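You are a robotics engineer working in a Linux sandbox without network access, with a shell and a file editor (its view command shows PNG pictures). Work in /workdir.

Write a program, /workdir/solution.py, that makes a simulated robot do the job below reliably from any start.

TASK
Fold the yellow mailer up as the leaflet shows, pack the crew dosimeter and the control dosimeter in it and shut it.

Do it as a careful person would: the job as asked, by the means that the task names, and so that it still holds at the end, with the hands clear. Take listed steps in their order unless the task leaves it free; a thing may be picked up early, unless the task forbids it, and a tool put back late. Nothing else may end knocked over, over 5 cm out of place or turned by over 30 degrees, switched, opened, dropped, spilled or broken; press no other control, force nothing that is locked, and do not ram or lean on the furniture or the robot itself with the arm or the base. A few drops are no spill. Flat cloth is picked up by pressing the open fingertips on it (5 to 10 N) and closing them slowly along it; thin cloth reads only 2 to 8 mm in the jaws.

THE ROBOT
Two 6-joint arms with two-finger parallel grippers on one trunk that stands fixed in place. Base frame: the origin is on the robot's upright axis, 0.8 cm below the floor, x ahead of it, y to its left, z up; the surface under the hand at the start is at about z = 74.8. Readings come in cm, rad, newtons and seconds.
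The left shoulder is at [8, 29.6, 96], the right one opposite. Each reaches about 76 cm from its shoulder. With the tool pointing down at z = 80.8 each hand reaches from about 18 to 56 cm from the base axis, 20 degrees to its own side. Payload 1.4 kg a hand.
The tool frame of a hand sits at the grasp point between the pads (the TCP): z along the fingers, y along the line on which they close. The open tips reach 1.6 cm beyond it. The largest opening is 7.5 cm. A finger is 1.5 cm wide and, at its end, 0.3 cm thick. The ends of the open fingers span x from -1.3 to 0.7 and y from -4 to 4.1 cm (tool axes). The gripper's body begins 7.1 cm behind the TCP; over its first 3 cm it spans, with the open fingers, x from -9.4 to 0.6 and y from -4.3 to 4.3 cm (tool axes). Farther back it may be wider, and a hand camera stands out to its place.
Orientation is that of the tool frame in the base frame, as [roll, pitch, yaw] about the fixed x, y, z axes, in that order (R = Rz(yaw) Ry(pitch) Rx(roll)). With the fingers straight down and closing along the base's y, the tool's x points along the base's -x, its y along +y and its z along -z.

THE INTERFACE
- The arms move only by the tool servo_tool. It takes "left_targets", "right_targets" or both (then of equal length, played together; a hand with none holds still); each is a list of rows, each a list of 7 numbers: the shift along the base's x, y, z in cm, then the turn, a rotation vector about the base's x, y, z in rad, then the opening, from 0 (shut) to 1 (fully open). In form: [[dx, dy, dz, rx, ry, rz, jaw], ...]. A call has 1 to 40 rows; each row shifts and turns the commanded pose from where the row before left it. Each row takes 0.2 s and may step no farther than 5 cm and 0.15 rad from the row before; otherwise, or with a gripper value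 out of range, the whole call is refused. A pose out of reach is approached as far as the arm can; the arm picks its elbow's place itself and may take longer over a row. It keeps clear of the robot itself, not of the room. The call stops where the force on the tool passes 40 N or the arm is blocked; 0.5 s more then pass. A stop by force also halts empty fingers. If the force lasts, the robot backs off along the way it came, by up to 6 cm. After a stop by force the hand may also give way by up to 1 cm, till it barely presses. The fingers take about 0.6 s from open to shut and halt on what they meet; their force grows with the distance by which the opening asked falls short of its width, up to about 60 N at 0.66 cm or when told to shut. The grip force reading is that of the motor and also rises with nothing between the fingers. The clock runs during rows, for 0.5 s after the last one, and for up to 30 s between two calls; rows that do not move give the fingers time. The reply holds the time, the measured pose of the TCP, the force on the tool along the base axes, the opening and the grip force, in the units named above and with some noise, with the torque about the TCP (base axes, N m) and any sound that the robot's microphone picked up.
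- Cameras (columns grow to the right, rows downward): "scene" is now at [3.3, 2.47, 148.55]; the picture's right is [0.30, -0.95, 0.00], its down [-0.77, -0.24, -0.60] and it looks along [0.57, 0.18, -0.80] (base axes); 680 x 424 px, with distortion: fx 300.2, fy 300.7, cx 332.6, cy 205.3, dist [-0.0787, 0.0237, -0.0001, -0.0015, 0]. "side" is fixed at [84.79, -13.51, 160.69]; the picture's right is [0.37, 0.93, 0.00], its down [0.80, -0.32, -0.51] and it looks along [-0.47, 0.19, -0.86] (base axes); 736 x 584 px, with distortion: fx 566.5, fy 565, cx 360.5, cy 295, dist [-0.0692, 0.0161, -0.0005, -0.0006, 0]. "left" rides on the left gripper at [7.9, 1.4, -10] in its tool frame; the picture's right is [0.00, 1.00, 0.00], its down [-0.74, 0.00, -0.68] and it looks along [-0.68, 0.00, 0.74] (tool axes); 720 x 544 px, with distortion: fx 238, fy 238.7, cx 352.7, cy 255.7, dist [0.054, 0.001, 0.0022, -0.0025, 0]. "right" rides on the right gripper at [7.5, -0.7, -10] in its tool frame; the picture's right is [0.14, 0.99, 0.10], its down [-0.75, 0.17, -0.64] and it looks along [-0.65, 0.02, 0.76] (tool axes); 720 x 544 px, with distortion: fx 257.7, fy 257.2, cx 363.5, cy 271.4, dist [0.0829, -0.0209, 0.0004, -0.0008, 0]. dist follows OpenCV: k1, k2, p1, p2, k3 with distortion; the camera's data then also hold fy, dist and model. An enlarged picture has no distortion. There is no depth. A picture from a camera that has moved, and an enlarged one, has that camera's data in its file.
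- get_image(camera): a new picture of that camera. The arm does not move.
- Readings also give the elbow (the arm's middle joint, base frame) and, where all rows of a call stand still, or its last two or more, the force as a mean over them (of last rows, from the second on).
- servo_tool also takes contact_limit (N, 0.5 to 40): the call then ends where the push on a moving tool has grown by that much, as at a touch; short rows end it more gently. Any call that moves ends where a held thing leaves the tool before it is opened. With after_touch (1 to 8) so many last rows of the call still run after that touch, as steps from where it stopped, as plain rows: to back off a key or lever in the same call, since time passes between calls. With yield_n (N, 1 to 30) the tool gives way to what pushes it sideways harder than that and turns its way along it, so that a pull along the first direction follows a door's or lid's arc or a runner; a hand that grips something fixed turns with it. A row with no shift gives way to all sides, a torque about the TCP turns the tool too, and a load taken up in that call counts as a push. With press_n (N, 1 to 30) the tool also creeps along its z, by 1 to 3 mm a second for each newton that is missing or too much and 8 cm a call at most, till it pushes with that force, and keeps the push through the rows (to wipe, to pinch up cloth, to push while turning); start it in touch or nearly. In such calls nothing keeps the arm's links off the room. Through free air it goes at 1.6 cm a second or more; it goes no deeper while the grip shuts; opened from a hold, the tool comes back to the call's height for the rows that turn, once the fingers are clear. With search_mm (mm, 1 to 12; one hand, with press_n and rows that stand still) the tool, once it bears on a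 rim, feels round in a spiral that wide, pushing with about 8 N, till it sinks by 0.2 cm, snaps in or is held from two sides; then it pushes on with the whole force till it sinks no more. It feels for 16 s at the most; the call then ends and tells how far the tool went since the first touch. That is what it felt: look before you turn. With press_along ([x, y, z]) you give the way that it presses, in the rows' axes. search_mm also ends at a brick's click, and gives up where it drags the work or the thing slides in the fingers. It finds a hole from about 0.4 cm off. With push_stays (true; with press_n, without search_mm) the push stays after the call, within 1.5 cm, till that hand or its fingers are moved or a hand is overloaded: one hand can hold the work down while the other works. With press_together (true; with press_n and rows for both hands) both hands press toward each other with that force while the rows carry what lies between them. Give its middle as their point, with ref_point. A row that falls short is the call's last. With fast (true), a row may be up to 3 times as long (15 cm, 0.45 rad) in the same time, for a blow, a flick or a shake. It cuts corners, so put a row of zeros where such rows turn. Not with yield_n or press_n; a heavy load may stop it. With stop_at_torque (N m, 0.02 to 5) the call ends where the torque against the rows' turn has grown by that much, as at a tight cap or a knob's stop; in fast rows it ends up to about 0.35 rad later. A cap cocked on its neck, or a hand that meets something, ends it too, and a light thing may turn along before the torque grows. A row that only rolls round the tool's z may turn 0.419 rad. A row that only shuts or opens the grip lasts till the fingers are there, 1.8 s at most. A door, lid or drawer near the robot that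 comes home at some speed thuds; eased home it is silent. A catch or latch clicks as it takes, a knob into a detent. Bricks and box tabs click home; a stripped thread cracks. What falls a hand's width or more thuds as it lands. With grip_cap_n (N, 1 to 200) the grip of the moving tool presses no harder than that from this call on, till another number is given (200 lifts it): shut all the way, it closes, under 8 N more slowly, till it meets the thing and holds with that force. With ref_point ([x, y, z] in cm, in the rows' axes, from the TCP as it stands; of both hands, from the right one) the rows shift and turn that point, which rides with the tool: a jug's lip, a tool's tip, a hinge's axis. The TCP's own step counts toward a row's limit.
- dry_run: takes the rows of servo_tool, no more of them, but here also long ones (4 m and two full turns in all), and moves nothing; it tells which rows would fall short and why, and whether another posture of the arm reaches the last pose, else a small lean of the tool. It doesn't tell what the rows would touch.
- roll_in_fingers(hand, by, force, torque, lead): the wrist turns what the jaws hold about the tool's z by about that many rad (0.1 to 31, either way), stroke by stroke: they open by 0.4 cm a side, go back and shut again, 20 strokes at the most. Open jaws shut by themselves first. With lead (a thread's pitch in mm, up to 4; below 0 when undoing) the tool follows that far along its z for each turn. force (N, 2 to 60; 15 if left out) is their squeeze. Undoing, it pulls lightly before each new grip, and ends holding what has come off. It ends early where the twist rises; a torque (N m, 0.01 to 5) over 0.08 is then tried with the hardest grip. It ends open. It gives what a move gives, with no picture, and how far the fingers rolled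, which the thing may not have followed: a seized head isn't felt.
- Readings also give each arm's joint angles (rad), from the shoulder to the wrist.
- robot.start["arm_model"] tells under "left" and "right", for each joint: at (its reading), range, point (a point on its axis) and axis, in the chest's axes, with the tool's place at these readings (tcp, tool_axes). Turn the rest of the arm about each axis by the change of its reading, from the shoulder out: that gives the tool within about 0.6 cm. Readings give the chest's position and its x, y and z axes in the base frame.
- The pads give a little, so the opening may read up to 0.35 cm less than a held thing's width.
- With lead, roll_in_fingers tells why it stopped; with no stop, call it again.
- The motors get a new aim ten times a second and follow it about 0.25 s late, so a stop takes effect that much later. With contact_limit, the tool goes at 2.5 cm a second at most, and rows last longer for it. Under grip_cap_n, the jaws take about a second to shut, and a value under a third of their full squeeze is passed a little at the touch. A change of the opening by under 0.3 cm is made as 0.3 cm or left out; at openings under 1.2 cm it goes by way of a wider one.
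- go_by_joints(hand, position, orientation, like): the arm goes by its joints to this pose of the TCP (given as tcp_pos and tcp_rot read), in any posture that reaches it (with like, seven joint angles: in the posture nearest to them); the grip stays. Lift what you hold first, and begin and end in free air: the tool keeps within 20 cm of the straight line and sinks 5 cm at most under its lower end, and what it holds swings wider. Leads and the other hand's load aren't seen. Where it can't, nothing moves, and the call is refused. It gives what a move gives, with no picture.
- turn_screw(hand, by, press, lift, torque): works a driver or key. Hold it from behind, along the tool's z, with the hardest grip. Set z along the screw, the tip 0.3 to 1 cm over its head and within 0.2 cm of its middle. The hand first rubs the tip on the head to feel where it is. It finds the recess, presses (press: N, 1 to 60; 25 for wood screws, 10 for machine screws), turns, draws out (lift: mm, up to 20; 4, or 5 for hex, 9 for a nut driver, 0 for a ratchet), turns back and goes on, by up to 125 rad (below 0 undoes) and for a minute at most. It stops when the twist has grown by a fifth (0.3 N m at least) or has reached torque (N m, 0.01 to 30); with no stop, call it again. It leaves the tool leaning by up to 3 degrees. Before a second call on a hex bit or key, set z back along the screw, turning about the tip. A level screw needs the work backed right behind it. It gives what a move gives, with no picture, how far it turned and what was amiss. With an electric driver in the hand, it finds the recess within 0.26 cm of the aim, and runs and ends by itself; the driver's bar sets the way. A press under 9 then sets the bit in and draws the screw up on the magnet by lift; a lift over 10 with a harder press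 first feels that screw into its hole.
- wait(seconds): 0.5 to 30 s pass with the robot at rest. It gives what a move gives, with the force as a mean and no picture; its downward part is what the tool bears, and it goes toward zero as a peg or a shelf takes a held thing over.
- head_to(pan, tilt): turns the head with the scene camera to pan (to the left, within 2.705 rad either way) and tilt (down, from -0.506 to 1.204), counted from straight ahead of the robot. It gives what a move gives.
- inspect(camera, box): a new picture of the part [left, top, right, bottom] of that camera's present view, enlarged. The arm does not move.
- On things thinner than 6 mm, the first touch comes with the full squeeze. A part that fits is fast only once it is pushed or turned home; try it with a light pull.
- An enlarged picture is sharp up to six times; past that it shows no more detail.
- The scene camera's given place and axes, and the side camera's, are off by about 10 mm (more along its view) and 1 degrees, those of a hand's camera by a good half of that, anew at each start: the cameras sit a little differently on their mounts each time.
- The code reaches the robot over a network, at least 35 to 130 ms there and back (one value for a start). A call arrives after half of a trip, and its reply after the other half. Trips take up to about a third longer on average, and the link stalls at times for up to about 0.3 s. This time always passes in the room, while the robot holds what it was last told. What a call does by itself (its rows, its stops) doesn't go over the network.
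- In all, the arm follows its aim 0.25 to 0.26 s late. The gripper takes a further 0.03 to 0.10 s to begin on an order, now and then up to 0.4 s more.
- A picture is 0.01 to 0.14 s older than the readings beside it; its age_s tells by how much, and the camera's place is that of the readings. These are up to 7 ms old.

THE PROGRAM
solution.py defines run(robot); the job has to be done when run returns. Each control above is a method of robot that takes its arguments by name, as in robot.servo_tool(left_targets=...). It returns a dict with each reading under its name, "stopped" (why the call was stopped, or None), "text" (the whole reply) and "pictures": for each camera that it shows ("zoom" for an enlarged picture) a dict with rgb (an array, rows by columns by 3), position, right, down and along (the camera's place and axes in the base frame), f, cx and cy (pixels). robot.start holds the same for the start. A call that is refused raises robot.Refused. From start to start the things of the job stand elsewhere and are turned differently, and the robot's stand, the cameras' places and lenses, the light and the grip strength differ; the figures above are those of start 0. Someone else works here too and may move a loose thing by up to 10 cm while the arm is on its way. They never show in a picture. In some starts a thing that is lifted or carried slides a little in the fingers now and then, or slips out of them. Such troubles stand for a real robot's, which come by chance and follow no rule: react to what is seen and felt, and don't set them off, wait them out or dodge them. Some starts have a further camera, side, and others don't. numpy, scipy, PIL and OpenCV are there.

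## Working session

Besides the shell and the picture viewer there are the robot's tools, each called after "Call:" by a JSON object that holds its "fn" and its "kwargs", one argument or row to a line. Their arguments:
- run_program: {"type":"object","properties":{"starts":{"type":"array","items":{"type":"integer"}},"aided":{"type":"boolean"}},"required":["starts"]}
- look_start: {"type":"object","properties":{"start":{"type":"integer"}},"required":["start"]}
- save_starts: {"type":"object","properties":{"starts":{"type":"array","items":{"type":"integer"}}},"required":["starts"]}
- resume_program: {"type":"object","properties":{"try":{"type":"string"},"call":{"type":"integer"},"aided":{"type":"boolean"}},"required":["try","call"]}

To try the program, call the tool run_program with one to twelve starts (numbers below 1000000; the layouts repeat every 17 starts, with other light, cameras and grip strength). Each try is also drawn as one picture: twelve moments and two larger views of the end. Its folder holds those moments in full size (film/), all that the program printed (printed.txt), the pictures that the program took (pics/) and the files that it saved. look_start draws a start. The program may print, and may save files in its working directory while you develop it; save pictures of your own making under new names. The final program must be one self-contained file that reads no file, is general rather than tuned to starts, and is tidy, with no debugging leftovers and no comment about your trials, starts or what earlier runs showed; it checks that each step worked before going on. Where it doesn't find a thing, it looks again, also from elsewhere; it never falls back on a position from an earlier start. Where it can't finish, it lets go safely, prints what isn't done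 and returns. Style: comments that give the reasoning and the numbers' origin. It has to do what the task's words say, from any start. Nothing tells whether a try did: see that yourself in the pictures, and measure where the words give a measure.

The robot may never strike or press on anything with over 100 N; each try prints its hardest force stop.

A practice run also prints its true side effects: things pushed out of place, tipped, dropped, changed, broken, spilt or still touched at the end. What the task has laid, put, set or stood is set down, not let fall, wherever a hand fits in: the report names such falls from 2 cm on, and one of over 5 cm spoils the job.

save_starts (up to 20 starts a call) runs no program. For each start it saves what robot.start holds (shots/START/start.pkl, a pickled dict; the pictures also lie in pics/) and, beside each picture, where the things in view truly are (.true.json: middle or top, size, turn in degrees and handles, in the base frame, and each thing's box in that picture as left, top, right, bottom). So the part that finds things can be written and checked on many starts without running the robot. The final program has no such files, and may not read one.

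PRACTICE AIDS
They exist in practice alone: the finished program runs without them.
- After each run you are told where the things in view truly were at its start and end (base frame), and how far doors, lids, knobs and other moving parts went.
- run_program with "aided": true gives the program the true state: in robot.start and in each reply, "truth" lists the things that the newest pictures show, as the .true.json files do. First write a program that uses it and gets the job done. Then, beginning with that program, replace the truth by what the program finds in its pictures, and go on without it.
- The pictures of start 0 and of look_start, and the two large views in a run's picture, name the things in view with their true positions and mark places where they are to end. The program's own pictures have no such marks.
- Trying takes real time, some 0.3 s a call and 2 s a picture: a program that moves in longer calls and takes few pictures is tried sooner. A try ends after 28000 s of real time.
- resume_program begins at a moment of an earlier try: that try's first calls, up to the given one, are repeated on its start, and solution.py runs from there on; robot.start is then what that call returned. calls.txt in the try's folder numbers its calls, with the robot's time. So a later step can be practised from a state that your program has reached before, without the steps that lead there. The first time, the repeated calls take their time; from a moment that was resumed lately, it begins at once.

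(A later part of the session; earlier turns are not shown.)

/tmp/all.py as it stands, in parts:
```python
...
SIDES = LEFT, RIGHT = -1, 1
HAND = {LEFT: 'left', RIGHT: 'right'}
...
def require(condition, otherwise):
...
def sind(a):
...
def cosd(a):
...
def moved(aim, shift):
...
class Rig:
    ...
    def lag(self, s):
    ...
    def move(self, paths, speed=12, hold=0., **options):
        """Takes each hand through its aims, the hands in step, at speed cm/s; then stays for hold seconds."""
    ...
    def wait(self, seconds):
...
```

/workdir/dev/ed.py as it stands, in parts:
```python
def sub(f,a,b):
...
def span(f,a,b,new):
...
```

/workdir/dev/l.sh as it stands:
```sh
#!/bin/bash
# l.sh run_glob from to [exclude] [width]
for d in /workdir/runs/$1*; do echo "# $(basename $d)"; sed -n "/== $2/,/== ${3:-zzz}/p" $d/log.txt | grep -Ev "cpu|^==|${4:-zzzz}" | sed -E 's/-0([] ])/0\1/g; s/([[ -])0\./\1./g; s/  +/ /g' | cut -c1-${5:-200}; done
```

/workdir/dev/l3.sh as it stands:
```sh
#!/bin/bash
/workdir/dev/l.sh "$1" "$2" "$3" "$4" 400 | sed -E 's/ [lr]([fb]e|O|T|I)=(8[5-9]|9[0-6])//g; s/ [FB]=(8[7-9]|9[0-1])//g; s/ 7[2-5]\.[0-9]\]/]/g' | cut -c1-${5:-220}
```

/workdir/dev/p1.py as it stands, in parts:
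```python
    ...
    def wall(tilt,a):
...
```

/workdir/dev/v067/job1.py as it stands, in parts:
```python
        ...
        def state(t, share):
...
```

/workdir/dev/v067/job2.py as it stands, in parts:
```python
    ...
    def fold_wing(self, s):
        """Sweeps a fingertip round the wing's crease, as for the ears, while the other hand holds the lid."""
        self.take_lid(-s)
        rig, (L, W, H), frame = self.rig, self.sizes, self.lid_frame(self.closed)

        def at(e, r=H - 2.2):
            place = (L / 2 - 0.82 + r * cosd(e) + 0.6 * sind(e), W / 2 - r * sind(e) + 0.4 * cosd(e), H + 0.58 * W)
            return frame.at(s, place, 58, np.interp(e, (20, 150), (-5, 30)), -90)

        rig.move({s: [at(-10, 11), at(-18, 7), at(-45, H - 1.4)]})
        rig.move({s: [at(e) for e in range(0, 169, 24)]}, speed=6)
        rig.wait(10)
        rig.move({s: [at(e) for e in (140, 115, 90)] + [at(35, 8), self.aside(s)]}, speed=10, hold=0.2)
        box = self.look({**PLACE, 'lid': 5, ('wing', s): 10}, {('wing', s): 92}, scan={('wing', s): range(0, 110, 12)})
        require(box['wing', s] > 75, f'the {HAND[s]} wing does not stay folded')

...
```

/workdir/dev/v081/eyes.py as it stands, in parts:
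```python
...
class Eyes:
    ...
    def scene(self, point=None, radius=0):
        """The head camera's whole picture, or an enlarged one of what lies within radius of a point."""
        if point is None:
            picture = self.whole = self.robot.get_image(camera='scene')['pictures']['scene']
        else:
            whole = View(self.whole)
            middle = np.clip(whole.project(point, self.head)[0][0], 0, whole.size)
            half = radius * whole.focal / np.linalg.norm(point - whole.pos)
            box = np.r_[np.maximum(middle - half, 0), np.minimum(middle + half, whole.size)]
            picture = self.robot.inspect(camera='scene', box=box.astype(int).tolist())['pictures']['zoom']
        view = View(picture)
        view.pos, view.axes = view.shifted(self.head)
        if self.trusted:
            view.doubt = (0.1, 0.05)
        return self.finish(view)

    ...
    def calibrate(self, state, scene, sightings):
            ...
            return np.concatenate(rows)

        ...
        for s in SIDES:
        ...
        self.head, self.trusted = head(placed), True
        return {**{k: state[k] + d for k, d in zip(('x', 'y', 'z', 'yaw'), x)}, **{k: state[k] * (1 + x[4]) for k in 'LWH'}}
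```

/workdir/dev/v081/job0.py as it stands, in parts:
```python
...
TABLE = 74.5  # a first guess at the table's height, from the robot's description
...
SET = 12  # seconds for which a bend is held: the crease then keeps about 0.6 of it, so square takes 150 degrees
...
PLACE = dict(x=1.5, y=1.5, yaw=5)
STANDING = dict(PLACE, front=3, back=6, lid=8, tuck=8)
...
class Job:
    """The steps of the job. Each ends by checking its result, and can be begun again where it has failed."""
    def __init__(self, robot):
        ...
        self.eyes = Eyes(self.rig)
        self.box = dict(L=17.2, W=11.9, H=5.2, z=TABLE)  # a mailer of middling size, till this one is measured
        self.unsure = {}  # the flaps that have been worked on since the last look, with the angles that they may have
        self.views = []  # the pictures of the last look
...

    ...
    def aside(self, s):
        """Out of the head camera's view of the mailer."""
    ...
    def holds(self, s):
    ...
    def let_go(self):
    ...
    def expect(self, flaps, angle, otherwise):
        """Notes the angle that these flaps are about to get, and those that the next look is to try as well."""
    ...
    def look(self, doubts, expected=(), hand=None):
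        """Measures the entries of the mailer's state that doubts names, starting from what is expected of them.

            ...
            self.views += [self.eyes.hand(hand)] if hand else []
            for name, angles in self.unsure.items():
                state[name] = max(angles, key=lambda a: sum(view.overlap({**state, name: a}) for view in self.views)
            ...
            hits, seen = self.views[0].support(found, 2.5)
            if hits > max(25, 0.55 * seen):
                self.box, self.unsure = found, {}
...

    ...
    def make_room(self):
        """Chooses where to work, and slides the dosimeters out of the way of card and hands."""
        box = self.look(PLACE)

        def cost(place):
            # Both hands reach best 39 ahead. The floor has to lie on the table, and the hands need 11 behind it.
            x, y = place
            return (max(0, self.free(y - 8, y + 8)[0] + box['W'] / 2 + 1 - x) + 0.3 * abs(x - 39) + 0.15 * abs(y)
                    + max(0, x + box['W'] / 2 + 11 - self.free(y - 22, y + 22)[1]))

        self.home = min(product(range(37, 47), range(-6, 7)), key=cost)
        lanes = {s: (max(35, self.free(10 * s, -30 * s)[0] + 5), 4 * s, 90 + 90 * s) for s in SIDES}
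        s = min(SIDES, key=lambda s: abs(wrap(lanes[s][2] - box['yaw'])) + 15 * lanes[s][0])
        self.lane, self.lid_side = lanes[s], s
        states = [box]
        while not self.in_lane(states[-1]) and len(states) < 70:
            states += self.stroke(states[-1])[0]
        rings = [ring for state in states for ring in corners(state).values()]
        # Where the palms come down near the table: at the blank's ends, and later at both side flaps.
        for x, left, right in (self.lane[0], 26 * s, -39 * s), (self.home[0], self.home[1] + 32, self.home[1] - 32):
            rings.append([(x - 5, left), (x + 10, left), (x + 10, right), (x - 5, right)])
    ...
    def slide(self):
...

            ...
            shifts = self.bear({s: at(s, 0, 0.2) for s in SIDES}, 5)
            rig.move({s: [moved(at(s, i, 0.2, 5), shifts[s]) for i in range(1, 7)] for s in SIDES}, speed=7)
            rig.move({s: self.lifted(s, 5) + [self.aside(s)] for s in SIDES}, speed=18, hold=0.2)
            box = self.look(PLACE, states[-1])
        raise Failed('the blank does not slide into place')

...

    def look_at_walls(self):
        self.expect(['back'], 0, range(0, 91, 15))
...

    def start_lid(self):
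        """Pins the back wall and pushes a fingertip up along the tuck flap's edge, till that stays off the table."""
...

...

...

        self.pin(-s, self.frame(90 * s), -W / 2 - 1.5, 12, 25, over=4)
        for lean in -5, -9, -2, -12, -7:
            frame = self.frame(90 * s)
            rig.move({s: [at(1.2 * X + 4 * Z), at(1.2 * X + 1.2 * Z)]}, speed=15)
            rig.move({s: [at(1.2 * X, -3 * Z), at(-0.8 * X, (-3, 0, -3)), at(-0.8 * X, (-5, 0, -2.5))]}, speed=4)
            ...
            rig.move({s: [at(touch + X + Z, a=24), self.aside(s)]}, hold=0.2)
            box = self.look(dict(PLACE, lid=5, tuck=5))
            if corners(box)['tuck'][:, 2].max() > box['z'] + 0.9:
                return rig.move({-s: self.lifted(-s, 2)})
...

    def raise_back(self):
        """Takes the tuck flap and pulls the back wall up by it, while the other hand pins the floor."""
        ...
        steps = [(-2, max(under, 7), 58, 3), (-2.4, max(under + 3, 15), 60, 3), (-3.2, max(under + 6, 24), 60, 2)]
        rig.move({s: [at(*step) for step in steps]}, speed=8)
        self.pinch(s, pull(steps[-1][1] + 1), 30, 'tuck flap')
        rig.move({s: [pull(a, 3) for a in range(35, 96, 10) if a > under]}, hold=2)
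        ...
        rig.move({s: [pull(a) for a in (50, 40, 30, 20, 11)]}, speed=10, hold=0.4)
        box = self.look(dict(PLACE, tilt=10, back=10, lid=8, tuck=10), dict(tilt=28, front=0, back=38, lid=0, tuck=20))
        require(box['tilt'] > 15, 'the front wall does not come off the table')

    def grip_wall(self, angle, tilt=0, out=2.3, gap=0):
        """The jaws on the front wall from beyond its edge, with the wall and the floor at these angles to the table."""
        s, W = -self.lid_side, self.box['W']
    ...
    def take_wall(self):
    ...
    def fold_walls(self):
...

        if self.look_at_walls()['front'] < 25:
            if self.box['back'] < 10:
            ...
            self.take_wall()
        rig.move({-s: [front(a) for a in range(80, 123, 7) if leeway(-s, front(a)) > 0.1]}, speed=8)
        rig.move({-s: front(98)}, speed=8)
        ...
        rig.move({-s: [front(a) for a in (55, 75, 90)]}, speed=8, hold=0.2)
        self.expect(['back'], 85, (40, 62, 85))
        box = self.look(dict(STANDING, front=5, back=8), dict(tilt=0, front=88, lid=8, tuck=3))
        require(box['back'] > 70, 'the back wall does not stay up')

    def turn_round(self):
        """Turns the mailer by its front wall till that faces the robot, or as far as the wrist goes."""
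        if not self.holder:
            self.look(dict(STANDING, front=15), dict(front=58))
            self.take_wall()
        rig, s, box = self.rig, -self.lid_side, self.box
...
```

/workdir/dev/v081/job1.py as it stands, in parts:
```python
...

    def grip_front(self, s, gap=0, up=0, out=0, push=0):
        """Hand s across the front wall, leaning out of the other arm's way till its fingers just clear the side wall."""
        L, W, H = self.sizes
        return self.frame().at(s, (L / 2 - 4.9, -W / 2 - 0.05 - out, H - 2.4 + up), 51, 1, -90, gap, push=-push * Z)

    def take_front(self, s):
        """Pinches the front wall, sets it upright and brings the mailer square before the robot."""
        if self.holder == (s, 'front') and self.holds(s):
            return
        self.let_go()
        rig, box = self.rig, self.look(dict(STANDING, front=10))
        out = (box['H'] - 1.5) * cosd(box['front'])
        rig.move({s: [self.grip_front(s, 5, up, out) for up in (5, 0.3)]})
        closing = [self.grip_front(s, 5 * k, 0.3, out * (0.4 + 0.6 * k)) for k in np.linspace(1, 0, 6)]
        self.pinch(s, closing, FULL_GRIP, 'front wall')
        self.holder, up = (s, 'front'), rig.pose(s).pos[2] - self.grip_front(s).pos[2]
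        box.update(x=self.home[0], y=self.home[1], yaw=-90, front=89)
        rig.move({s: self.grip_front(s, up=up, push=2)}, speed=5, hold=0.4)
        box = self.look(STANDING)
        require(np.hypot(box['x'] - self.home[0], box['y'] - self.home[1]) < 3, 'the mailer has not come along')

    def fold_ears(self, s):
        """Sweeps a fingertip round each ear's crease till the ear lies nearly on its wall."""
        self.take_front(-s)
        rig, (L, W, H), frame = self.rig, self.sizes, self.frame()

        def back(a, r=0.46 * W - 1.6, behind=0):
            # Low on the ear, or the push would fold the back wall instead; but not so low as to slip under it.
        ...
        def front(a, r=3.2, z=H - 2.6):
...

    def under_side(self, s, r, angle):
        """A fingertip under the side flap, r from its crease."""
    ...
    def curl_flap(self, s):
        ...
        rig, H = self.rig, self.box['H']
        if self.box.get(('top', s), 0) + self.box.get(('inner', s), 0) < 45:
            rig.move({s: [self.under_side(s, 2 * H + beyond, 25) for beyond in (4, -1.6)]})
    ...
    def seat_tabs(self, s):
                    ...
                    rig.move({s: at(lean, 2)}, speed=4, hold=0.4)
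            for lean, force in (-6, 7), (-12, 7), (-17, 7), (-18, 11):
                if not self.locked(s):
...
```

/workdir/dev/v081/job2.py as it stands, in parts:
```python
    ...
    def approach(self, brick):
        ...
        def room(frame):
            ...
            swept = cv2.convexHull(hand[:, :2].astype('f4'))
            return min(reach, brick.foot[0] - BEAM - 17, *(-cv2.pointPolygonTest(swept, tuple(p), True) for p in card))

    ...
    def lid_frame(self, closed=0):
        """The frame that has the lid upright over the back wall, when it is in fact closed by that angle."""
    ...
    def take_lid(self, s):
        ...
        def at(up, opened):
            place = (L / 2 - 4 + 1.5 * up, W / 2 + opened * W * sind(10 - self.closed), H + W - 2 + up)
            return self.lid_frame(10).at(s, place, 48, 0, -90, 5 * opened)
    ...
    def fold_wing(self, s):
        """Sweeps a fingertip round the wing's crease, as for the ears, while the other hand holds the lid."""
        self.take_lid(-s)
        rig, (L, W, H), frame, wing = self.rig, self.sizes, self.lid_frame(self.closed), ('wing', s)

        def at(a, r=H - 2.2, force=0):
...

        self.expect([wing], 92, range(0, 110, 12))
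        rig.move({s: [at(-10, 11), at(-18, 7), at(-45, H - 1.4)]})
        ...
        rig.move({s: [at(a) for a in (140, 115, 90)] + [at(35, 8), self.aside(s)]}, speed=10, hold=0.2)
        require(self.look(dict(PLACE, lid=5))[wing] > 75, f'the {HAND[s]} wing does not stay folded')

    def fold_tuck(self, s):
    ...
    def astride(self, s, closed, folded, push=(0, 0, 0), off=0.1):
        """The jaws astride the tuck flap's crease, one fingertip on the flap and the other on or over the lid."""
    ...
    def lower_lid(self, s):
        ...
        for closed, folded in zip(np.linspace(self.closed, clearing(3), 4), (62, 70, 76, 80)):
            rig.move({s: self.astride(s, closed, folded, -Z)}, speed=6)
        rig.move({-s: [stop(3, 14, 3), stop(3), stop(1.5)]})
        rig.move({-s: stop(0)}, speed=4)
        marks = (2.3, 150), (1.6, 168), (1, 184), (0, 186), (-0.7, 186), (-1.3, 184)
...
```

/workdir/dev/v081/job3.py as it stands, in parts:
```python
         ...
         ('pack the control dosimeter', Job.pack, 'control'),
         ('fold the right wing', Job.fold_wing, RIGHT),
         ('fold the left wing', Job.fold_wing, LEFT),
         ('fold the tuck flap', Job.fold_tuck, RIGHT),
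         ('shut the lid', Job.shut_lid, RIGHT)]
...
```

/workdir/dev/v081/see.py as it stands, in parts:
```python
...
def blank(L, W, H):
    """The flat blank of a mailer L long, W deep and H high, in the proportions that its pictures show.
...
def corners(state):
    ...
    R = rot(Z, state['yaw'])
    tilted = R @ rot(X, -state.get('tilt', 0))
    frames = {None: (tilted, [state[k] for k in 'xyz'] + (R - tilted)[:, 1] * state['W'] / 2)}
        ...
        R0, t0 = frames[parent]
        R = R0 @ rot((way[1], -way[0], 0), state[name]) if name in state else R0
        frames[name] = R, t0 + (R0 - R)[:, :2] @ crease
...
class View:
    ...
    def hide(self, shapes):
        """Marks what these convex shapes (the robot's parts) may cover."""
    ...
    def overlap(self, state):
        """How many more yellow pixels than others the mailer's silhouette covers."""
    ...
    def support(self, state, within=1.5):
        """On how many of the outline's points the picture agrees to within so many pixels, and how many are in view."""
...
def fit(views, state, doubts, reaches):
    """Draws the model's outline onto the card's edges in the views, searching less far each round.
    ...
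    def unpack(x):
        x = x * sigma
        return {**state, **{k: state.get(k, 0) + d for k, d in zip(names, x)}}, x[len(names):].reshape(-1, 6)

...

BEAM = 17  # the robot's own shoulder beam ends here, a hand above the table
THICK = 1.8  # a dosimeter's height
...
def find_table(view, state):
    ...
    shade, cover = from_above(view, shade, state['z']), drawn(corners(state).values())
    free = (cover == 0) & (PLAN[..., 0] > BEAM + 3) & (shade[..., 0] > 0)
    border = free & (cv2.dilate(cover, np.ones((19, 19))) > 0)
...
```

View /tmp/a.png

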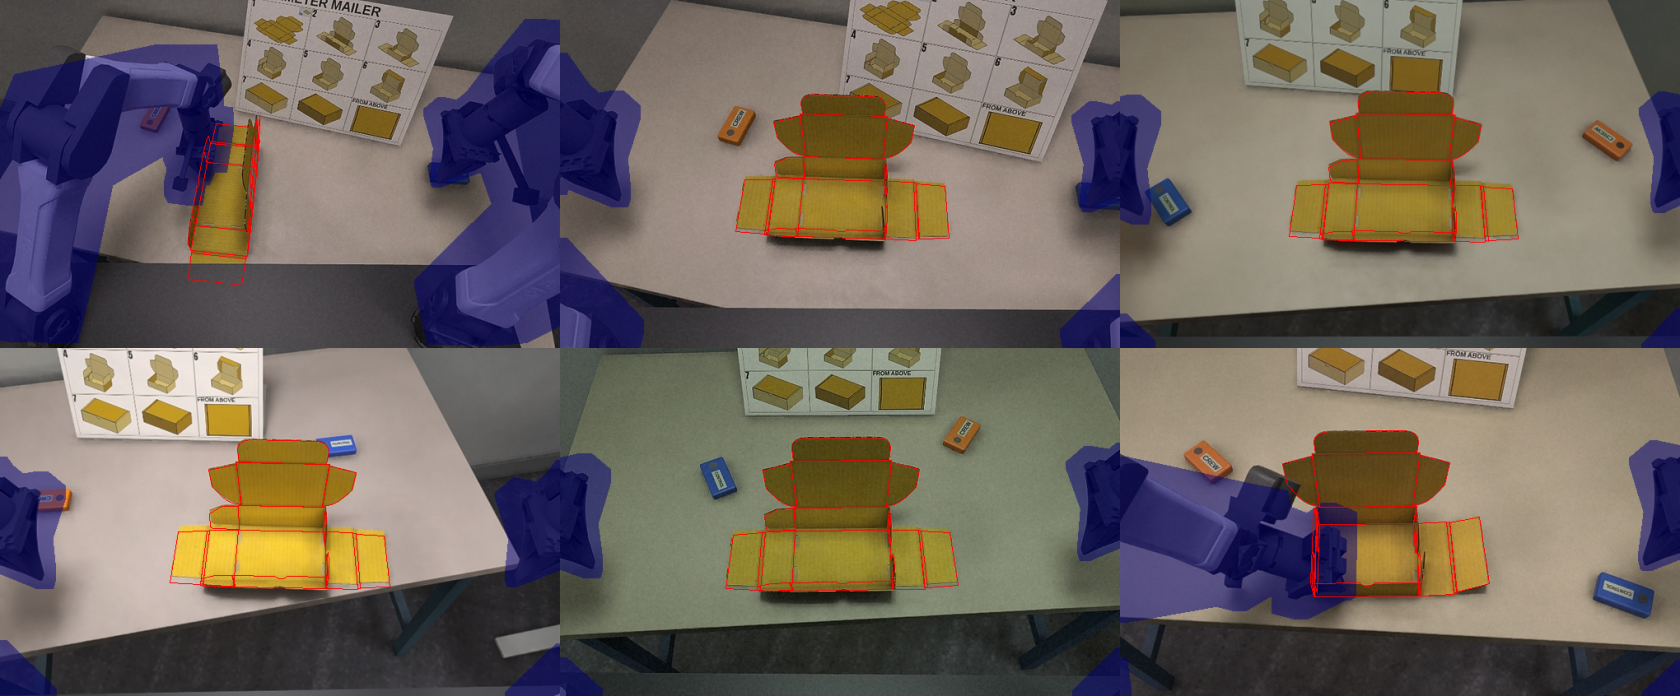

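```bash
cd /workdir/dev && ./l3.sh 081_start65 fold_wing1 zzz zzz 200 | head -80; python3 ev.py 081,077 fold_wing1 zzz rW,lW | cut -c1-330
```

```text
# 081_start65
 LOOK take_lid:3 [362 365] [38.7 .2] -89/0 tuck=2 TRUE [38.9 1.5] -87/0
599 take_lid:14 l e[-.0 -.1 .2] F[0 1 1] g5.01 :: [38.9 1.5] -87/0 tuck=3
601 pinch:1 l e[.1 .0 -.2] F[0 -1 2] g0.12 :: [39.1 1.5] -87/0 lid=9 tuck=2
 LOOK take_lid:17 [305 307] [38.9 .3] -89/0 lid=13 TRUE [39.1 1.5] -87/0 lid=9 tuck=2
606 fold_wing:11 r e[-.1 -.1 -.4] F[2 -1 0] :: [39.1 1.5] -87/0 lid=9
607 steer:4 r e[.2 -.0 -.2] F[1 1 0] :: [39.1 1.5] -87/0 lid=9 rW=4
608 steer:4 r e[-.1 .1 -.2] F[4 -1 0] :: [38.9 1.5] -87/0 lid=9 rW=18
609 steer:4 r e[.0 .1 -.1] F[4 0 0] :: [38.8 1.4] -88/0 lid=8 rW=29
610 steer:4 r e[.1 .2 -.1] F[3 -2 0] :: [38.8 1.5] -88/0 lid=8 rW=48
610 steer:4 r e[.2 .2 -.1] F[2 -1 0] :: [38.8 1.5] -88/0 lid=8 rW=66
611 steer:4 r e[.2 .2 -.0] F[2 -1 0] :: [38.8 1.5] -87/0 lid=8 rW=84
612 steer:4 r e[.3 .2 .3] F[1 -1 -1] :: [38.8 1.4] -87/0 lid=8 rW=105
613 steer:4 r e[.4 .1 .4] F[-1 -1 -2] :: [38.9 1.4] -87/0 lid=8 rW=122
614 steer:4 r e[.6 .2 .5] F[0 -1 0] :: [38.9 1.4] -87/0 lid=8 rW=142
614 fold_wing:13 r e[-.3 -.2 -.6] F[-1 -1 1] :: [38.9 1.4] -87/0 lid=8 rW=156
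630 fold_wing:15 r e[.2 .0 .1] F[-1 -1 1] :: [38.9 1.4] -87/0 lid=8 rW=93
 LOOK fold_wing:16 [287 290] [38.7 .2] -89/0 lid=12 rW=94 TRUE [38.9 1.4] -87/0 lid=8 rW=93
637 withdraw:6 l e[.1 -.2 -.1] F[1 2 0] :: [38.9 1.4] -87/0 rW=93
 LOOK take_lid:3 [355 356] [38.7 .2] -89/0 lid=6 rW=94 TRUE [38.9 1.4] -87/0 rW=93
642 take_lid:14 r e[.0 -.1 .2] F[-1 0 0] g5.04 :: [38.9 1.4] -87/0 lid=2 tuck=3 rW=93
644 pinch:1 r e[.3 -.2 -.2] F[2 0 1] g0.12 :: [39.1 1.4] -86/0 lid=8 tuck=2 rW=74
 LOOK take_lid:17 [298 317] [38.9 .1] -88/0 lid=12 rW=94 TRUE [39.1 1.4] -86/0 lid=8 tuck=2 rW=74
649 fold_wing:11 l e[-.2 .1 -.2] F[1 0 -1] :: [39.1 1.4] -86/0 lid=8 tuck=2 rW=74
650 steer:4 l e[.1 -.1 .0] F[2 -1 0] :: [39.1 1.4] -86/0 lid=8 tuck=2 lW=3 rW=74
651 steer:4 l e[-.0 -.2 .0] F[2 1 0] :: [38.9 1.5] -86/0 lid=8 tuck=2 lW=16 rW=74
652 steer:4 l e[.2 -.2 .1] F[3 0 1] :: [38.9 1.5] -86/0 lid=8 tuck=2 lW=30 rW=74
653 steer:4 l e[.3 -.2 .3] F[4 3 -1] :: [38.9 1.5] -86/0 lid=8 tuck=2 lW=48 rW=74
654 steer:4 l e[-.1 -.2 .1] F[2 1 0] :: [38.9 1.5] -86/0 lid=8 tuck=2 lW=70 rW=74
654 steer:4 l e[.1 -.2 .2] F[0 2 1] :: [38.9 1.5] -86/0 lid=8 tuck=2 lW=87 rW=74
655 steer:4 l e[.3 -.2 .6] F[1 1 0] :: [38.9 1.5] -86/0 lid=8 tuck=2 lW=106 rW=74
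656 steer:4 l e[.5 -.2 .7] F[0 1 1] :: [39.0 1.5] -86/0 lid=8 tuck=2 lW=125 rW=74
657 steer:4 l e[.5 -.2 .8] F[-1 1 0] :: [39.0 1.5] -86/0 lid=8 tuck=2 lW=142 rW=74
658 fold_wing:13 l e[-.4 .2 -.3] F[-2 0 0] :: [39.0 1.5] -86/0 lid=8 tuck=2 lW=155 rW=74
673 fold_wing:15 l e[.1 -.1 -.0] F[0 0 0] :: [39.0 1.5] -86/0 lid=8 tuck=2 lW=92 rW=74
 LOOK fold_wing:16 [283 305] [38.9 .2] -88/0 lid=12 lW=95 rW=94 TRUE [39.0 1.5] -86/0 lid=8 tuck=2 lW=92 rW=74
680 withdraw:6 r e[.2 .1 .1] F[-1 1 0] :: [39.0 1.5] -87/0 lW=92 rW=75
 LOOK take_front:5 [333 372] [38.8 .2] -89/0 F=85 lid=7 lW=95 rW=94 TRUE [39.0 1.5] -87/0 lW=92 rW=75
685 take_front:7 l e[.3 -.1 .1] F[0 0 1] g5.01 :: [39.0 1.5] -87/0 lW=92
688 pinch:1 l e[-.0 .0 .1] F[-1 0 0] g0.15 :: [38.6 1.5] -86/0 lW=92
689 take_front:12 l e[-.2 .1 -.0] F[0 1 1] g0.15 :: [38.7 1.4] -87/0 lW=92
 LOOK take_front:13 [235 267] [38.6 .1] -89/0 lid=5 lW=95 rW=94 TRUE [38.7 1.4] -87/0 lW=92
694 fold_tuck:11 r e[-.1 -.2 .0] F[0 0 0] g5.01 :: [38.7 1.4] -87/0 tuck=2 lW=92 rW=75
697 pinch:1 r e[.0 -.1 .0] F[0 0 0] g0.09 :: [38.7 1.4] -87/0 lid=3 tuck=6 lW=92 rW=75
702 fold_tuck:14 r e[.2 -.0 .7] F[-1 0 1] g0.09 :: [38.7 1.4] -87/0 B=85 lid=-36 tuck=116 lW=92 rW=75
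706 fold_tuck:18 r e[.5 -.1 .7] F[0 0 0] g0.09 :: [38.7 1.4] -87/0 lid=16 tuck=52 lW=92 rW=75
711 fold_tuck:20 r e[-.1 .0 -.1] F[-1 1 0] :: [38.7 1.4] -87/0 lid=3 lW=92
 LOOK fold_tuck:21 [249 284] [38.6 .1] -89/0 lid=6 tuck=58 lW=95 rW=94 TRUE [38.7 1.4] -87/0 lid=3 lW=92
718 withdraw:6 l e[.0 -.1 .2] F[1 0 0] :: [38.7 1.4] -87/0 lW=92 rW=75
722 view_lid:2 l e[-.0 .1 .1] F[0 0 1] g7.5 :: [38.7 1.4] -87/0 lid=3 tuck=60 lW=92 rW=75
 LOOK view_lid:4 [345 386] [38.5 .1] -89/0 lid=6 tuck=59 lW=95 rW=94 TRUE [38.7 1.4] -87/0 lid=3 tuck=60 lW=92 rW=75
727 lower_lid:14 r e[-.2 -.1 .2] F[1 0 0] g5.19 :: [38.7 1.4] -87/0 lid=3 tuck=60 lW=92 rW=75
728 lower_lid:16 r e[-.2 -.2 -.3] F[-2 -1 0] g5.19 :: [38.7 1.4] -87/0 lid=4 tuck=76 lW=92 rW=75
730 lower_lid:16 r e[-.1 -.1 -.3] F[2 1 1] g4.89 :: [38.7 1.4] -87/0 lid=18 tuck=81 lW=92 rW=75
731 lower_lid:16 r e[.4 -.0 .2] F[1 0 2] g4.62 :: [38.7 1.4] -87/0 lid=23 tuck=92 lW=92 rW=75
732 lower_lid:16 r e[2.0 .5 1.5] F[2 0 4] g4.62 :: [38.7 1.4] -87/0 lid=26 tuck=107 lW=92 rW=75
736 lower_lid:17 l e[-.2 .0 -.3] F[2 0 0] :: [38.7 1.4] -87/0 lid=26 tuck=107 lW=92 rW=74
736 lower_lid:18 l e[.6 .2 .0] F[1 0 1] :: [38.3 1.5] -86/0 lid=26 tuck=108 lW=92 rW=74
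738 steer:4 r e[1.9 .6 1.3] F[0 0 2] g3.96 l e[-.7 .2 -.2] F[4 1 3] :: [37.5 1.5] -84/0 lid=27 tuck=132 lW=92 rT=97 rI=84 rW=74
740 steer:4 r e[2.9 1.1 2.3] F[1 0 2] g3.45 l e[-1.1 .2 -.3] F[1 0 1] :: [36.8 1.4] -84/0 lid=26 tuck=142 lW=92 rT=97 rI=84 rW=74
741 steer:4 r e[2.5 1.1 2.3] F[-1 0 4] g2.7 l e[-1.1 .2 -.3] F[1 0 0] :: [35.3 1.0] -89/0 lid=26 tuck=150 lW=92 rT=97 rI=84 rW=75
742 steer:4 r e[2.9 1.2 3.0] F[1 0 4] g3.03 l e[-1.1 .2 -.3] F[1 -1 0] :: [35.3 1.0] -89/0 lid=27 tuck=148 lW=92 rT=97 rI=83 rW=74
744 steer:4 r e[3.3 1.4 3.6] F[1 0 8] g3.18 l e[-1.1 .2 -.3] F[0 0 0] :: [35.0 1.0] -88/0 lid=27 tuck=149 lW=92 rT=97 rI=83 rW=74
745 steer:4 r e[3.5 1.6 4.2] F[1 0 6] g3.45 l e[-1.1 .2 -.3] F[1 0 1] :: [34.9 .9] -87/0 lid=27 tuck=149 lW=92 rT=97 rI=83 rW=74
746 lower_lid:23 r e[3.2 1.3 3.0] F[0 -2 7] g5.16 l e[-.2 -.0 .2] F[-2 1 0] :: [35.2 1.0] -82/0 lid=20 tuck=109 lW=92 rT=97 rI=84 rW=75
747 lower_lid:23 r e[4.2 1.4 3.4] F[0 -1 11] g5.19 l e[-.2 -.1 .2] F[0 1 1] :: [35.2 1.0] -82/0 lid=12 tuck=108 lW=92 rT=97 rI=84 rW=75
748 lower_lid:23 r e[4.6 1.6 4.1] F[-1 -2 14] g5.19 l e[-.2 -.1 .2] F[0 0 0] :: [35.2 1.0] -82/0 lid=12 tuck=107 lW=92 rT=97 rI=84 rW=75
749 lower_lid:24 r e[4.9 1.2 4.4] F[-2 -6 20] g5.19 :: [35.4 1.2] -82/12 lid=29 tuck=107 lW=92 rT=97 rI=84 rW=75
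775 lower_lid:26 r e[.1 .4 .0] F[-1 1 0] g4.89 l e[.0 -.2 .0] F[-3 0 -1] :: [26.7 -25.2 80.4] -167/38 lid=-9 tuck=108 lW=92 rT=97 rI=84 rW=75
779 view_lid:2 l e[-.0 .1 .2] F[1 0 0] g7.5 :: [26.7 -25.2 80.4] -167/38 lid=-9 tuck=108 lW=92 rT=97 rI=84 rW=75
 LOOK view_lid:4 [0 0] [38.5 .1] -89/0 lid=90 tuck=90 lW=95 rW=94 TRUE [26.7 -25.2 80.4] -167/38 lid=-9 tuck=108 lW=92 rT=97 rI=84 rW=75
RETRY the mailer does not look as it should
784 withdraw:6 l e[.1 -.2 .1] F[-2 0 0] :: [26.7 -25.2 80.4] -167/38 lid=-9 tuck=108 lW=92 rT=97 rI=84 rW=75
788 withdraw:6 r e[-.3 .1 .6] F[-1 -1 3] g5.13 :: [27.5 -24.5] 172/5 lid=-22 tuck=106 lW=90 rW=75
792 view_lid:2 l e[.1 .1 .2] F[-1 0 0] g7.5 :: [27.5 -24.5] 172/4 lid=-24 tuck=107 lW=90 rW=75
 LOOK view_lid:4 [0 0] [38.5 .1] -89/0 lid=90 tuck=90 lW=95 rW=94 TRUE [27.5 -24.5] 172/4 lid=-24 tuck=107 lW=90 rW=75
RETRY the mailer does not look as it should
798 withdraw:6 l e[.1 -.2 .1] F[0 0 0] :: [27.5 -24.5] 172/4 lid=-24 tuck=107 lW=90 rW=75
802 withdraw:6 r e[.1 -.1 .2] F[0 0 0] :: [29.0 -26.1] 149/0 lid=-6 tuck=80 lW=92 rW=76
807 view_lid:2 l e[-.1 .1 .0] F[-2 0 1] g7.5 :: [29.0 -26.1] 149/0 lid=-6 tuck=80 lW=92 rW=76
077 47 | t14=0/0 s4=7/0 s4=16/0 s4=23/0 s4=39/0 s4=72/0 s4=92/0 s4=108/0 s4=127/0 s4=143/0 f12=153/0 f14=91/0 | s4=91/6 s4=91/15 s4=91/25 s4=91/39 s4=91/64 s4=91/89 s4=91/108 s4=91/126 s4=91/145 f12=91/153 f14=91/91 | t7=0/91 f11=91/91 f19=0/91 | w6=91/91 v2=0/91 s16=91/91 s26=91/0 s28=91/91 s32=0/91
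077 49 | t14=0/0 s4=6/0 s4=15/0 s4=20/0 s4=41/0 s4=67/0 s4=90/0 s4=108/0 s4=131/0 s4=151/0 f12=157/0 f14=94/0 | s4=94/4 s4=94/14 s4=94/21 s4=94/40 s4=94/67 s4=94/86 s4=94/106 s4=94/126 s4=94/146 f12=94/157 f14=94/94 | t7=0/94 f11=94/94 f19=0/94 | w6=94/94 s32=0/0
077 50 | t14=0/0 s4=15/0 s4=22/0 s4=45/0 s4=64/0 s4=87/0 s4=108/0 s4=132/0 s4=146/0 f12=167/0 f14=100/0 | s4=100/2 s4=100/15 s4=100/27 s4=100/48 s4=100/69 s4=100/86 s4=100/103 s4=100/126 s4=100/142 f12=100/156 f14=100/93 | t7=0/93 f11=100/93 f19=0/93 | w6=100/93 v2=0/93 s16=100/93 v2=0/93 s32=0/0
081 52 | t14=0/0 s4=5/0 s4=15/0 s4=25/0 s4=47/0 s4=70/0 s4=88/0 s4=108/0 s4=127/0 s4=144/0 f13=154/0 f15=92/0 | s4=92/6 s4=92/18 s4=92/26 s4=92/49 s4=92/73 s4=92/90 s4=92/112 s4=92/131 s4=92/149 f13=92/157 f15=92/94 | t7=0/94 f11=91/93 f20=0/93 | w6=91/93 v2=0/93 l14=91/93 s7=0/93
081 56 | t14=0/0 s4=6/0 s4=14/0 s4=21/0 s4=34/0 s4=63/0 s4=87/0 s4=107/0 s4=128/0 s4=147/0 f13=162/0 f15=97/0 | p1=92/0 s4=92/6 s4=91/17 s4=91/31 s4=91/48 s4=91/66 s4=91/87 s4=91/105 s4=91/124 s4=91/142 f13=91/152 f15=90/91 | t7=0/91 f11=90/91 f20=0/91 | w6=90/91 s7=0/0
081 57 | t14=0/0 s4=4/0 s4=14/0 s4=21/0 s4=34/0 s4=58/0 s4=88/0 s4=106/0 s4=124/0 s4=145/0 f13=153/0 f15=91/0 | s4=91/6 s4=91/13 s4=91/21 s4=91/33 s4=91/48 s4=91/86 s4=91/110 s4=91/130 s4=91/148 f13=91/156 f15=91/92 | t7=0/92 f11=91/92 f20=0/92 | w6=91/92 v2=0/92 l14=91/92 s7=0/0
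081 58 | t14=0/0 s4=5/0 s4=13/0 s4=20/0 s4=32/0 s4=52/0 s4=85/0 s4=109/0 s4=126/0 s4=146/0 f13=151/0 f15=90/0 | s4=90/5 s4=90/13 s4=90/22 s4=90/35 s4=90/60 s4=90/88 s4=90/108 s4=90/124 s4=90/144 f13=90/149 f15=90/89 | t7=0/89 f11=90/89 f20=0/89 | w6=90/89 v2=0/89 l14=90/89 l24=90/0 l26=90/89 s7=0/0
081 59 | t14=0/0 s4=4/0 s4=16/0 s4=24/0 s4=44/0 s4=70/0 s4=87/0 s4=106/0 s4=128/0 s4=144/0 f13=157/0 f15=94/0 | s4=94/4 s4=94/11 s4=94/19 s4=94/33 s4=94/60 s4=94/92 s4=94/113 s4=94/138 s4=94/156 f13=94/166 f15=94/99 | t7=0/99 f11=94/99 f20=0/99 | w6=94/99 s7=0/0
081 65 | t14=0/0 s4=4/0 s4=18/0 s4=29/0 s4=48/0 s4=66/0 s4=84/0 s4=105/0 s4=122/0 s4=142/0 f13=156/0 f15=93/0 | p1=74/0 s4=74/3 s4=74/16 s4=74/30 s4=74/48 s4=74/70 s4=74/87 s4=74/106 s4=74/125 s4=74/142 f13=74/155 f15=74/92 | t7=0/92 f11=75/92 f20=0/92 | w6=75/92 RETRY w6=75/90 RETRY w6=76/92 RETRY
```

```bash
cd /workdir/dev && cat > e.py <<'E'
from ed import *
# --- seeing
sub('see.py',"state[name]) if name in state else R0","state[name]) if state[name] else R0")
sub('see.py',"-state.get('tilt', 0)","-state['tilt']")
sub('see.py',"state.get(k, 0) + d","state[k] + d")
sub('see.py',"BEAM = 17  # the robot's own shoulder beam ends here, a hand above the table","BEAM, BEAM_TOP = 16, 89  # where the robot's own shoulder beam ends, by the head camera's pictures")
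sub('see.py',"BEAM + 3","BEAM + 4")
sub('job2.py',"brick.foot[0] - BEAM - 17","brick.foot[0] - BEAM - 18")
sub('eyes.py',"""        if self.trusted:
            view.doubt = (0.1, 0.05)
""","""        view.hide([np.array(list(product((5, BEAM), (-30, 30), [BEAM_TOP])))])
        if self.trusted:
            view.doubt = (0.1, 0.05)
""")
sub('eyes.py',"return {**{k: state[k] + d for","return {**state, **{k: state[k] + d for")
sub('job0.py',"""        self.box = dict(L=17.2, W=11.9, H=5.2, z=TABLE)  # a mailer of middling size, till this one is measured
""","""        sizes = dict(L=17.2, W=11.9, H=5.2)  # a mailer of middling size, till this one is measured
        self.box = {**sizes, **dict.fromkeys(blank(**sizes), 0), 'tilt': 0, 'z': TABLE}
""")
span('job0.py',"            for name, angles in self.unsure.items():","            if hits > max(25","""            guesses = [{**state, **dict(zip(self.unsure, angles))} for angles in product(*self.unsure.values())]
            guess = max(guesses, key=lambda g: sum(view.overlap(g) for view in self.views)
                        - sum(abs(g[name] - state[name]) for name in self.unsure))
            fits = [fit(self.views, guess, doubts, reaches)[0] for reaches in ((24, 16, 10, 6, 3), (8, 5, 3))]
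            hits, seen, found = max(((*self.views[0].support(f, 2.5), f) for f in fits), key=lambda f: f[0] / (f[1] + 20))
""")
# --- slide
sub('job0.py',"""for i in range(1, 7)] for s in SIDES}, speed=7)
""","""for i in range(1, 7)] for s in SIDES}, speed=7)
            rig.move({s: moved(rig.aim[s], rig.lag(s) * [1, 1, 0]) for s in SIDES}, speed=4)  # the soft arms trail
""")
# --- walls
span('job0.py',"    def look_at_walls","    def start_lid","")
sub('job0.py',"""        for lean in -5, -9, -2, -12, -7:
            frame = self.frame(90 * s)
""","""        for lean in -5, -9, -2, -7, -4:
            frame = self.frame(90 * s)
            self.expect(['lid'], 4, (0, 4, 8))
""")
sub('job0.py',"""            box = self.look(dict(PLACE, lid=5, tuck=5))
            if corners""","""            box = self.look(PLACE)
            if corners""")
sub('job0.py',"""        rig.move({s: [at(*step) for step in steps]}, speed=8)
""","""        self.expect(['back'], 38, (0, 19, 38))
        self.expect(['tilt'], 32, (0, 32))
        self.expect(['lid', 'tuck'], 10, [10])
        rig.move({s: [at(*step) for step in steps]}, speed=8)
""")
span('job0.py',"        box = self.look(dict(PLACE, tilt=10, back=10","\n    def grip_wall","""        require(self.look(PLACE)['tilt'] > 15, 'the front wall does not come off the table')
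""")
span('job0.py',"        if self.look_at_walls()","        rig.move({-s: [front(a) for a in range(80","""        box = self.look(PLACE)
        if box['front'] + box['tilt'] < 25:
            if box['back'] + box['lid'] < 4:
                self.start_lid()
            self.raise_back()
        self.take_wall()
        if self.holds(s):
            free = rig.aim[s]._replace(gap=2)
            rig.move({s: [free, moved(free, self.frame(90 * s).axes @ (7 * s, 0, 2.8))]}, speed=8)
        tilt = self.box['tilt']
        self.expect(['front'], 88, (0, 30, 60, 88))
        self.expect(['back'], 85, (40, 62, 85))
        self.expect(['tilt'], 0, (0, 32))
        self.expect(['lid', 'tuck'], 6, [6])
        if tilt > 10:
            rig.move({-s: [front(tilt + 12, 0.7 * tilt), front(52, 0.4 * tilt), front(65, 3)]}, speed=8)
        del self.unsure['tilt']
""")
span('job0.py',"        self.expect(['back'], 85, (40, 62, 85))\n        box = self.look","\n    def turn_round","""        require(self.look(PLACE)['back'] > 70, 'the back wall does not stay up')
""")
sub('job0.py',"""            self.look(dict(STANDING, front=15), dict(front=58))
""","""            self.expect(['front'], 58, (45, 58, 70, 85))
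            self.look(STANDING)
""")
# --- front grip and ears
span('job1.py',"    def grip_front","    def take_front",'''    def grip_front(self, s, gap=0, up=0, out=0, push=0):
        """Hand s across the front wall, leaning out of the other arm's way till its fingers just clear the side wall.

        A wall whose top leans out holds its ears higher, so there the jaws come more steeply as long as they are open.
        """
        L, W, H = self.sizes
        place = (L / 2 - 4.9, -W / 2 - 0.05 - out, H - 2.4 + up)
        return self.frame().at(s, place, 51 - 1.3 * gap * out, 1, -90, gap, push=-push * Z)

''')
sub('job1.py',"""        rig, box = self.rig, self.look(dict(STANDING, front=10))
""","""        if not any(map(self.locked, SIDES)):
            self.expect(['front'], 60, range(50, 91, 10))
        rig, box = self.rig, self.look(STANDING)
""")
span('job1.py',"    def fold_ears","    def under_side",'''    def fold_back_ear(self, s):
        rig, (L, W, _), frame = self.rig, self.sizes, self.frame()

        def at(a, r=0.46 * W - 1.6, behind=0):
            # Low on the ear, or the push would fold the back wall instead; but not so low as to slip under it.
            z, pitch, spin = (np.interp(a, (20, 75, 160), marks) for marks in ((1.2, 2.3, 1.8), (25, 25, 36), (15, 15, 30)))
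            u, v = r * cosd(a) + 0.4 * sind(a), r * sind(a) - 0.6 * cosd(a)  # beside the ear by half a fingertip
            return frame.at(s, (L / 2 - 0.22 + u, W / 2 + behind - v, z + 0.15 * behind), 46, pitch, spin)

        self.expect([('back ear', s)], 88, range(-8, 90, 12))
        rig.move({s: [moved(at(0, 10), 3 * Z), at(0, 8, 2.7), at(0, behind=2.7)]})
        rig.move({s: [at(a) for a in range(4, 165, 20)]}, speed=6)
        rig.wait(SET)
        rig.move({s: [at(a) for a in (140, 115, 90)] + [at(35, 7)]}, speed=8)

    def fold_front_ear(self, s):
        rig, (L, W, H), frame = self.rig, self.sizes, self.frame()

        def at(a, r=3.2, z=H - 2.6):
            u, v = r * cosd(a) + 0.6 * sind(a), r * sind(a) - 0.4 * cosd(a)
            return frame.at(s, (L / 2 - 0.22 + u, v - W / 2, z), 36, -5, -90)

        self.expect([('front ear', s)], 88, range(-8, 90, 12))
        rig.move({s: [at(25, 10, 4), at(-15, 8.5), at(-30, 4)]})
        rig.move({s: [at(a) for a in range(0, 169, 24)]}, speed=6, hold=3)
        rig.move({s: [at(a) for a in (140, 115, 90)] + [at(35, 8), self.aside(s)]}, speed=10, hold=0.2)

    def fold_ears(self, s):
        """Sweeps a fingertip round each ear's crease till the ear lies nearly on its wall."""
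        self.take_front(-s)
        self.fold_back_ear(s)
        self.fold_front_ear(s)
        box = self.look(STANDING)
        require(min(box['back ear', s], box['front ear', s]) > 65, f'a {HAND[s]} ear does not stay folded')

''')
sub('job1.py',"""        self.take_front(-s)
        rig, held, end""","""        self.take_front(-s)
        if self.box['top', s] > 12 and self.box['outer', s] < 15:  # bent but not raised: an ear stands out over it
            self.fold_front_ear(s)
        rig, held, end""")
sub('job1.py',"self.box.get(('top', s), 0) + self.box.get(('inner', s), 0)","self.box['top', s] + self.box['inner', s]")
sub('job1.py',"(-18, 11)","(-15, 11)")
# --- lid
sub('job2.py',"place = (L / 2 - 4 + 1.5 * up,","place = (L / 2 - 5.2 + 1.5 * up,")
sub('job2.py',"""        rig, (L, W, H), frame, wing = self.rig, self.sizes, self.lid_frame(self.closed), ('wing', s)
""","""        rig, (L, W, H), frame = self.rig, self.sizes, self.lid_frame(self.closed)
""")
sub('job2.py',"self.expect([wing], 92, range(0, 110, 12))","self.expect([('wing', side) for side in SIDES], 92, range(0, 110, 15))")
sub('job2.py',"""        require(self.look(dict(PLACE, lid=5))[wing] > 75, f'the {HAND[s]} wing does not stay folded')
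""","""        self.let_go()
        self.look(dict(PLACE, lid=8), dict(lid=5))

    def fold_wings(self):
        \"\"\"A wing that is much short of square would land on its wall, so it is folded once more.\"\"\"
        for s in RIGHT, LEFT, RIGHT, LEFT:
            if self.unsure or self.box['wing', s] < 86:
                self.fold_wing(s)
        require(min(self.box['wing', s] for s in SIDES) > 80, 'a wing does not stay folded')
""")
sub('job2.py',"""            rig.move({s: self.astride(s, closed, folded, -Z)}, speed=6)
""","""            rig.move({s: self.astride(s, closed, folded, -Z)}, speed=6)
            require(np.linalg.norm(rig.lag(s)) < 1.8, 'the lid catches on something')
""")
sub('job3.py',"""         ('fold the right wing', Job.fold_wing, RIGHT),
         ('fold the left wing', Job.fold_wing, LEFT),
""","""         ('fold the wings', Job.fold_wings),
""")
E
python3 e.py && grep -h "lower_lid:16\|steer:4" ../runs/081_start5[26789]/log.txt ../runs/07[78]*/log.txt | python3 -c "
import sys,re,numpy as np
L=[(np.linalg.norm([float(x) for x in re.findall(r'e\[(.*?)\]',l)[0].split()]),l.split()[1],' g' in l) for l in sys.stdin]
print(sorted(L)[-12:])"; grep -h "lower_lid:2[346]" ../runs/081_start5[26789]/log.txt | cut -c1-80
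```

```text
[(np.float64(0.9695359714832658), 'steer:4', True), (np.float64(0.9797958971132713), 'steer:4', False), (np.float64(0.9899494936611666), 'steer:4', True), (np.float64(1.02469507659596), 'steer:4', True), (np.float64(1.0488088481701516), 'steer:4', True), (np.float64(1.0723805294763609), 'steer:4', True), (np.float64(1.0723805294763609), 'steer:4', True), (np.float64(1.1357816691600546), 'steer:4', False), (np.float64(1.174734012447073), 'steer:4', False), (np.float64(1.2806248474865698), 'steer:4', True), (np.float64(1.3038404810405297), 'steer:4', True), (np.float64(1.4730919862656235), 'steer:4', True)]
685 lower_lid:23 r e[0.0 -0.2 -0.1] F[0 -0 0] g5.16 l e[-0.1 0.0 0.1] F[-0 -0 0]
686 lower_lid:23 r e[0.2 -0.3 -0.1] F[-1 -1 1] g5.17 l e[-0.1 0.0 0.1] F[-1 -0 0
687 lower_lid:23 r e[0.1 -0.2 -0.1] F[0 -1 0] g5.16 l e[-0.1 0.0 0.1] F[-0 0 0] 
688 lower_lid:24 r e[-0.4 -0.5 -0.2] F[-1 -1 9] g5.15 :: [36.2 2.0 74.6] -90/0 F
713 lower_lid:26 r e[-0.3 0.0 0.1] F[-0 0 -0] l e[0.2 0.0 -0.1] F[-1 -1 -1] :: [
764 lower_lid:23 r e[0.2 -0.1 0.2] F[-0 -0 1] g5.16 l e[0.2 -0.0 0.1] F[2 -0 -1]
764 lower_lid:23 r e[0.5 -0.1 0.1] F[-0 -1 0] g5.16 l e[0.2 0.0 0.1] F[0 -0 -0] 
765 lower_lid:23 r e[0.4 -0.1 0.2] F[0 -1 1] g5.16 l e[0.2 0.0 0.1] F[0 -0 -0] :
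767 lower_lid:24 r e[-0.2 -0.3 -0.2] F[-0 -2 9] g5.16 :: [37.5 0.2 74.4] -92/0 F
791 lower_lid:26 r e[-0.0 0.1 0.0] F[-1 0 -1] l e[0.1 -0.1 -0.1] F[-1 1 -0] :: [
703 lower_lid:23 r e[0.1 -0.3 -0.0] F[-1 0 0] g5.15 l e[0.0 0.1 0.1] F[-0 0 -0] 
704 lower_lid:23 r e[0.2 -0.3 -0.0] F[-1 -1 0] g5.15 l e[0.0 0.0 0.0] F[0 0 -0] 
705 lower_lid:23 r e[0.3 -0.2 0.0] F[1 -0 2] g5.15 l e[0.0 0.0 0.1] F[-0 -0 1] :
706 lower_lid:24 r e[-0.1 -0.5 -0.2] F[0 0 4] g5.15 :: [39.0 -0.3 73.4] -90/0 F=
731 lower_lid:26 r e[0.1 0.2 0.1] F[-0 0 0] l e[-0.1 -0.2 0.1] F[-1 -0 -0] :: [3
705 lower_lid:23 r e[-0.0 -0.5 -0.2] F[1 -1 0] g5.18 l e[-0.0 -0.0 0.1] F[-2 0 0
706 lower_lid:23 r e[0.4 -0.5 -0.1] F[-0 -1 0] g5.18 l e[-0.0 -0.1 0.1] F[-1 1 0
707 lower_lid:23 r e[0.3 -0.3 -0.1] F[0 0 1] g5.18 l e[-0.0 -0.1 0.1] F[-1 0 -0]
708 lower_lid:24 r e[0.2 -0.4 -0.1] F[-1 0 6] g5.18 :: [37.8 -0.8 74.1] -90/0 F=
732 lower_lid:26 r e[0.0 0.1 -0.2] F[-0 2 -1] l e[0.0 -0.4 0.1] F[-1 -1 -0] :: [
718 lower_lid:23 r e[0.5 -0.2 0.1] F[-0 -0 0] g5.13 l e[-0.5 0.3 0.0] F[-2 1 0] 
719 lower_lid:23 r e[0.6 -0.0 0.1] F[-1 -2 1] g5.13 l e[-0.4 0.2 0.1] F[-1 1 -1]
720 lower_lid:23 r e[0.7 -0.2 0.1] F[1 1 1] g5.12 l e[-0.4 0.2 0.1] F[-2 0 0] ::
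722 lower_lid:24 r e[0.2 -0.7 -0.3] F[-0 -2 10] g5.12 :: [42.0 -0.3 74.8] -88/0 
746 lower_lid:26 r e[0.2 -0.1 -0.0] F[-1 0 0] l e[-0.5 -0.0 -0.1] F[0 0 0] :: [4
```

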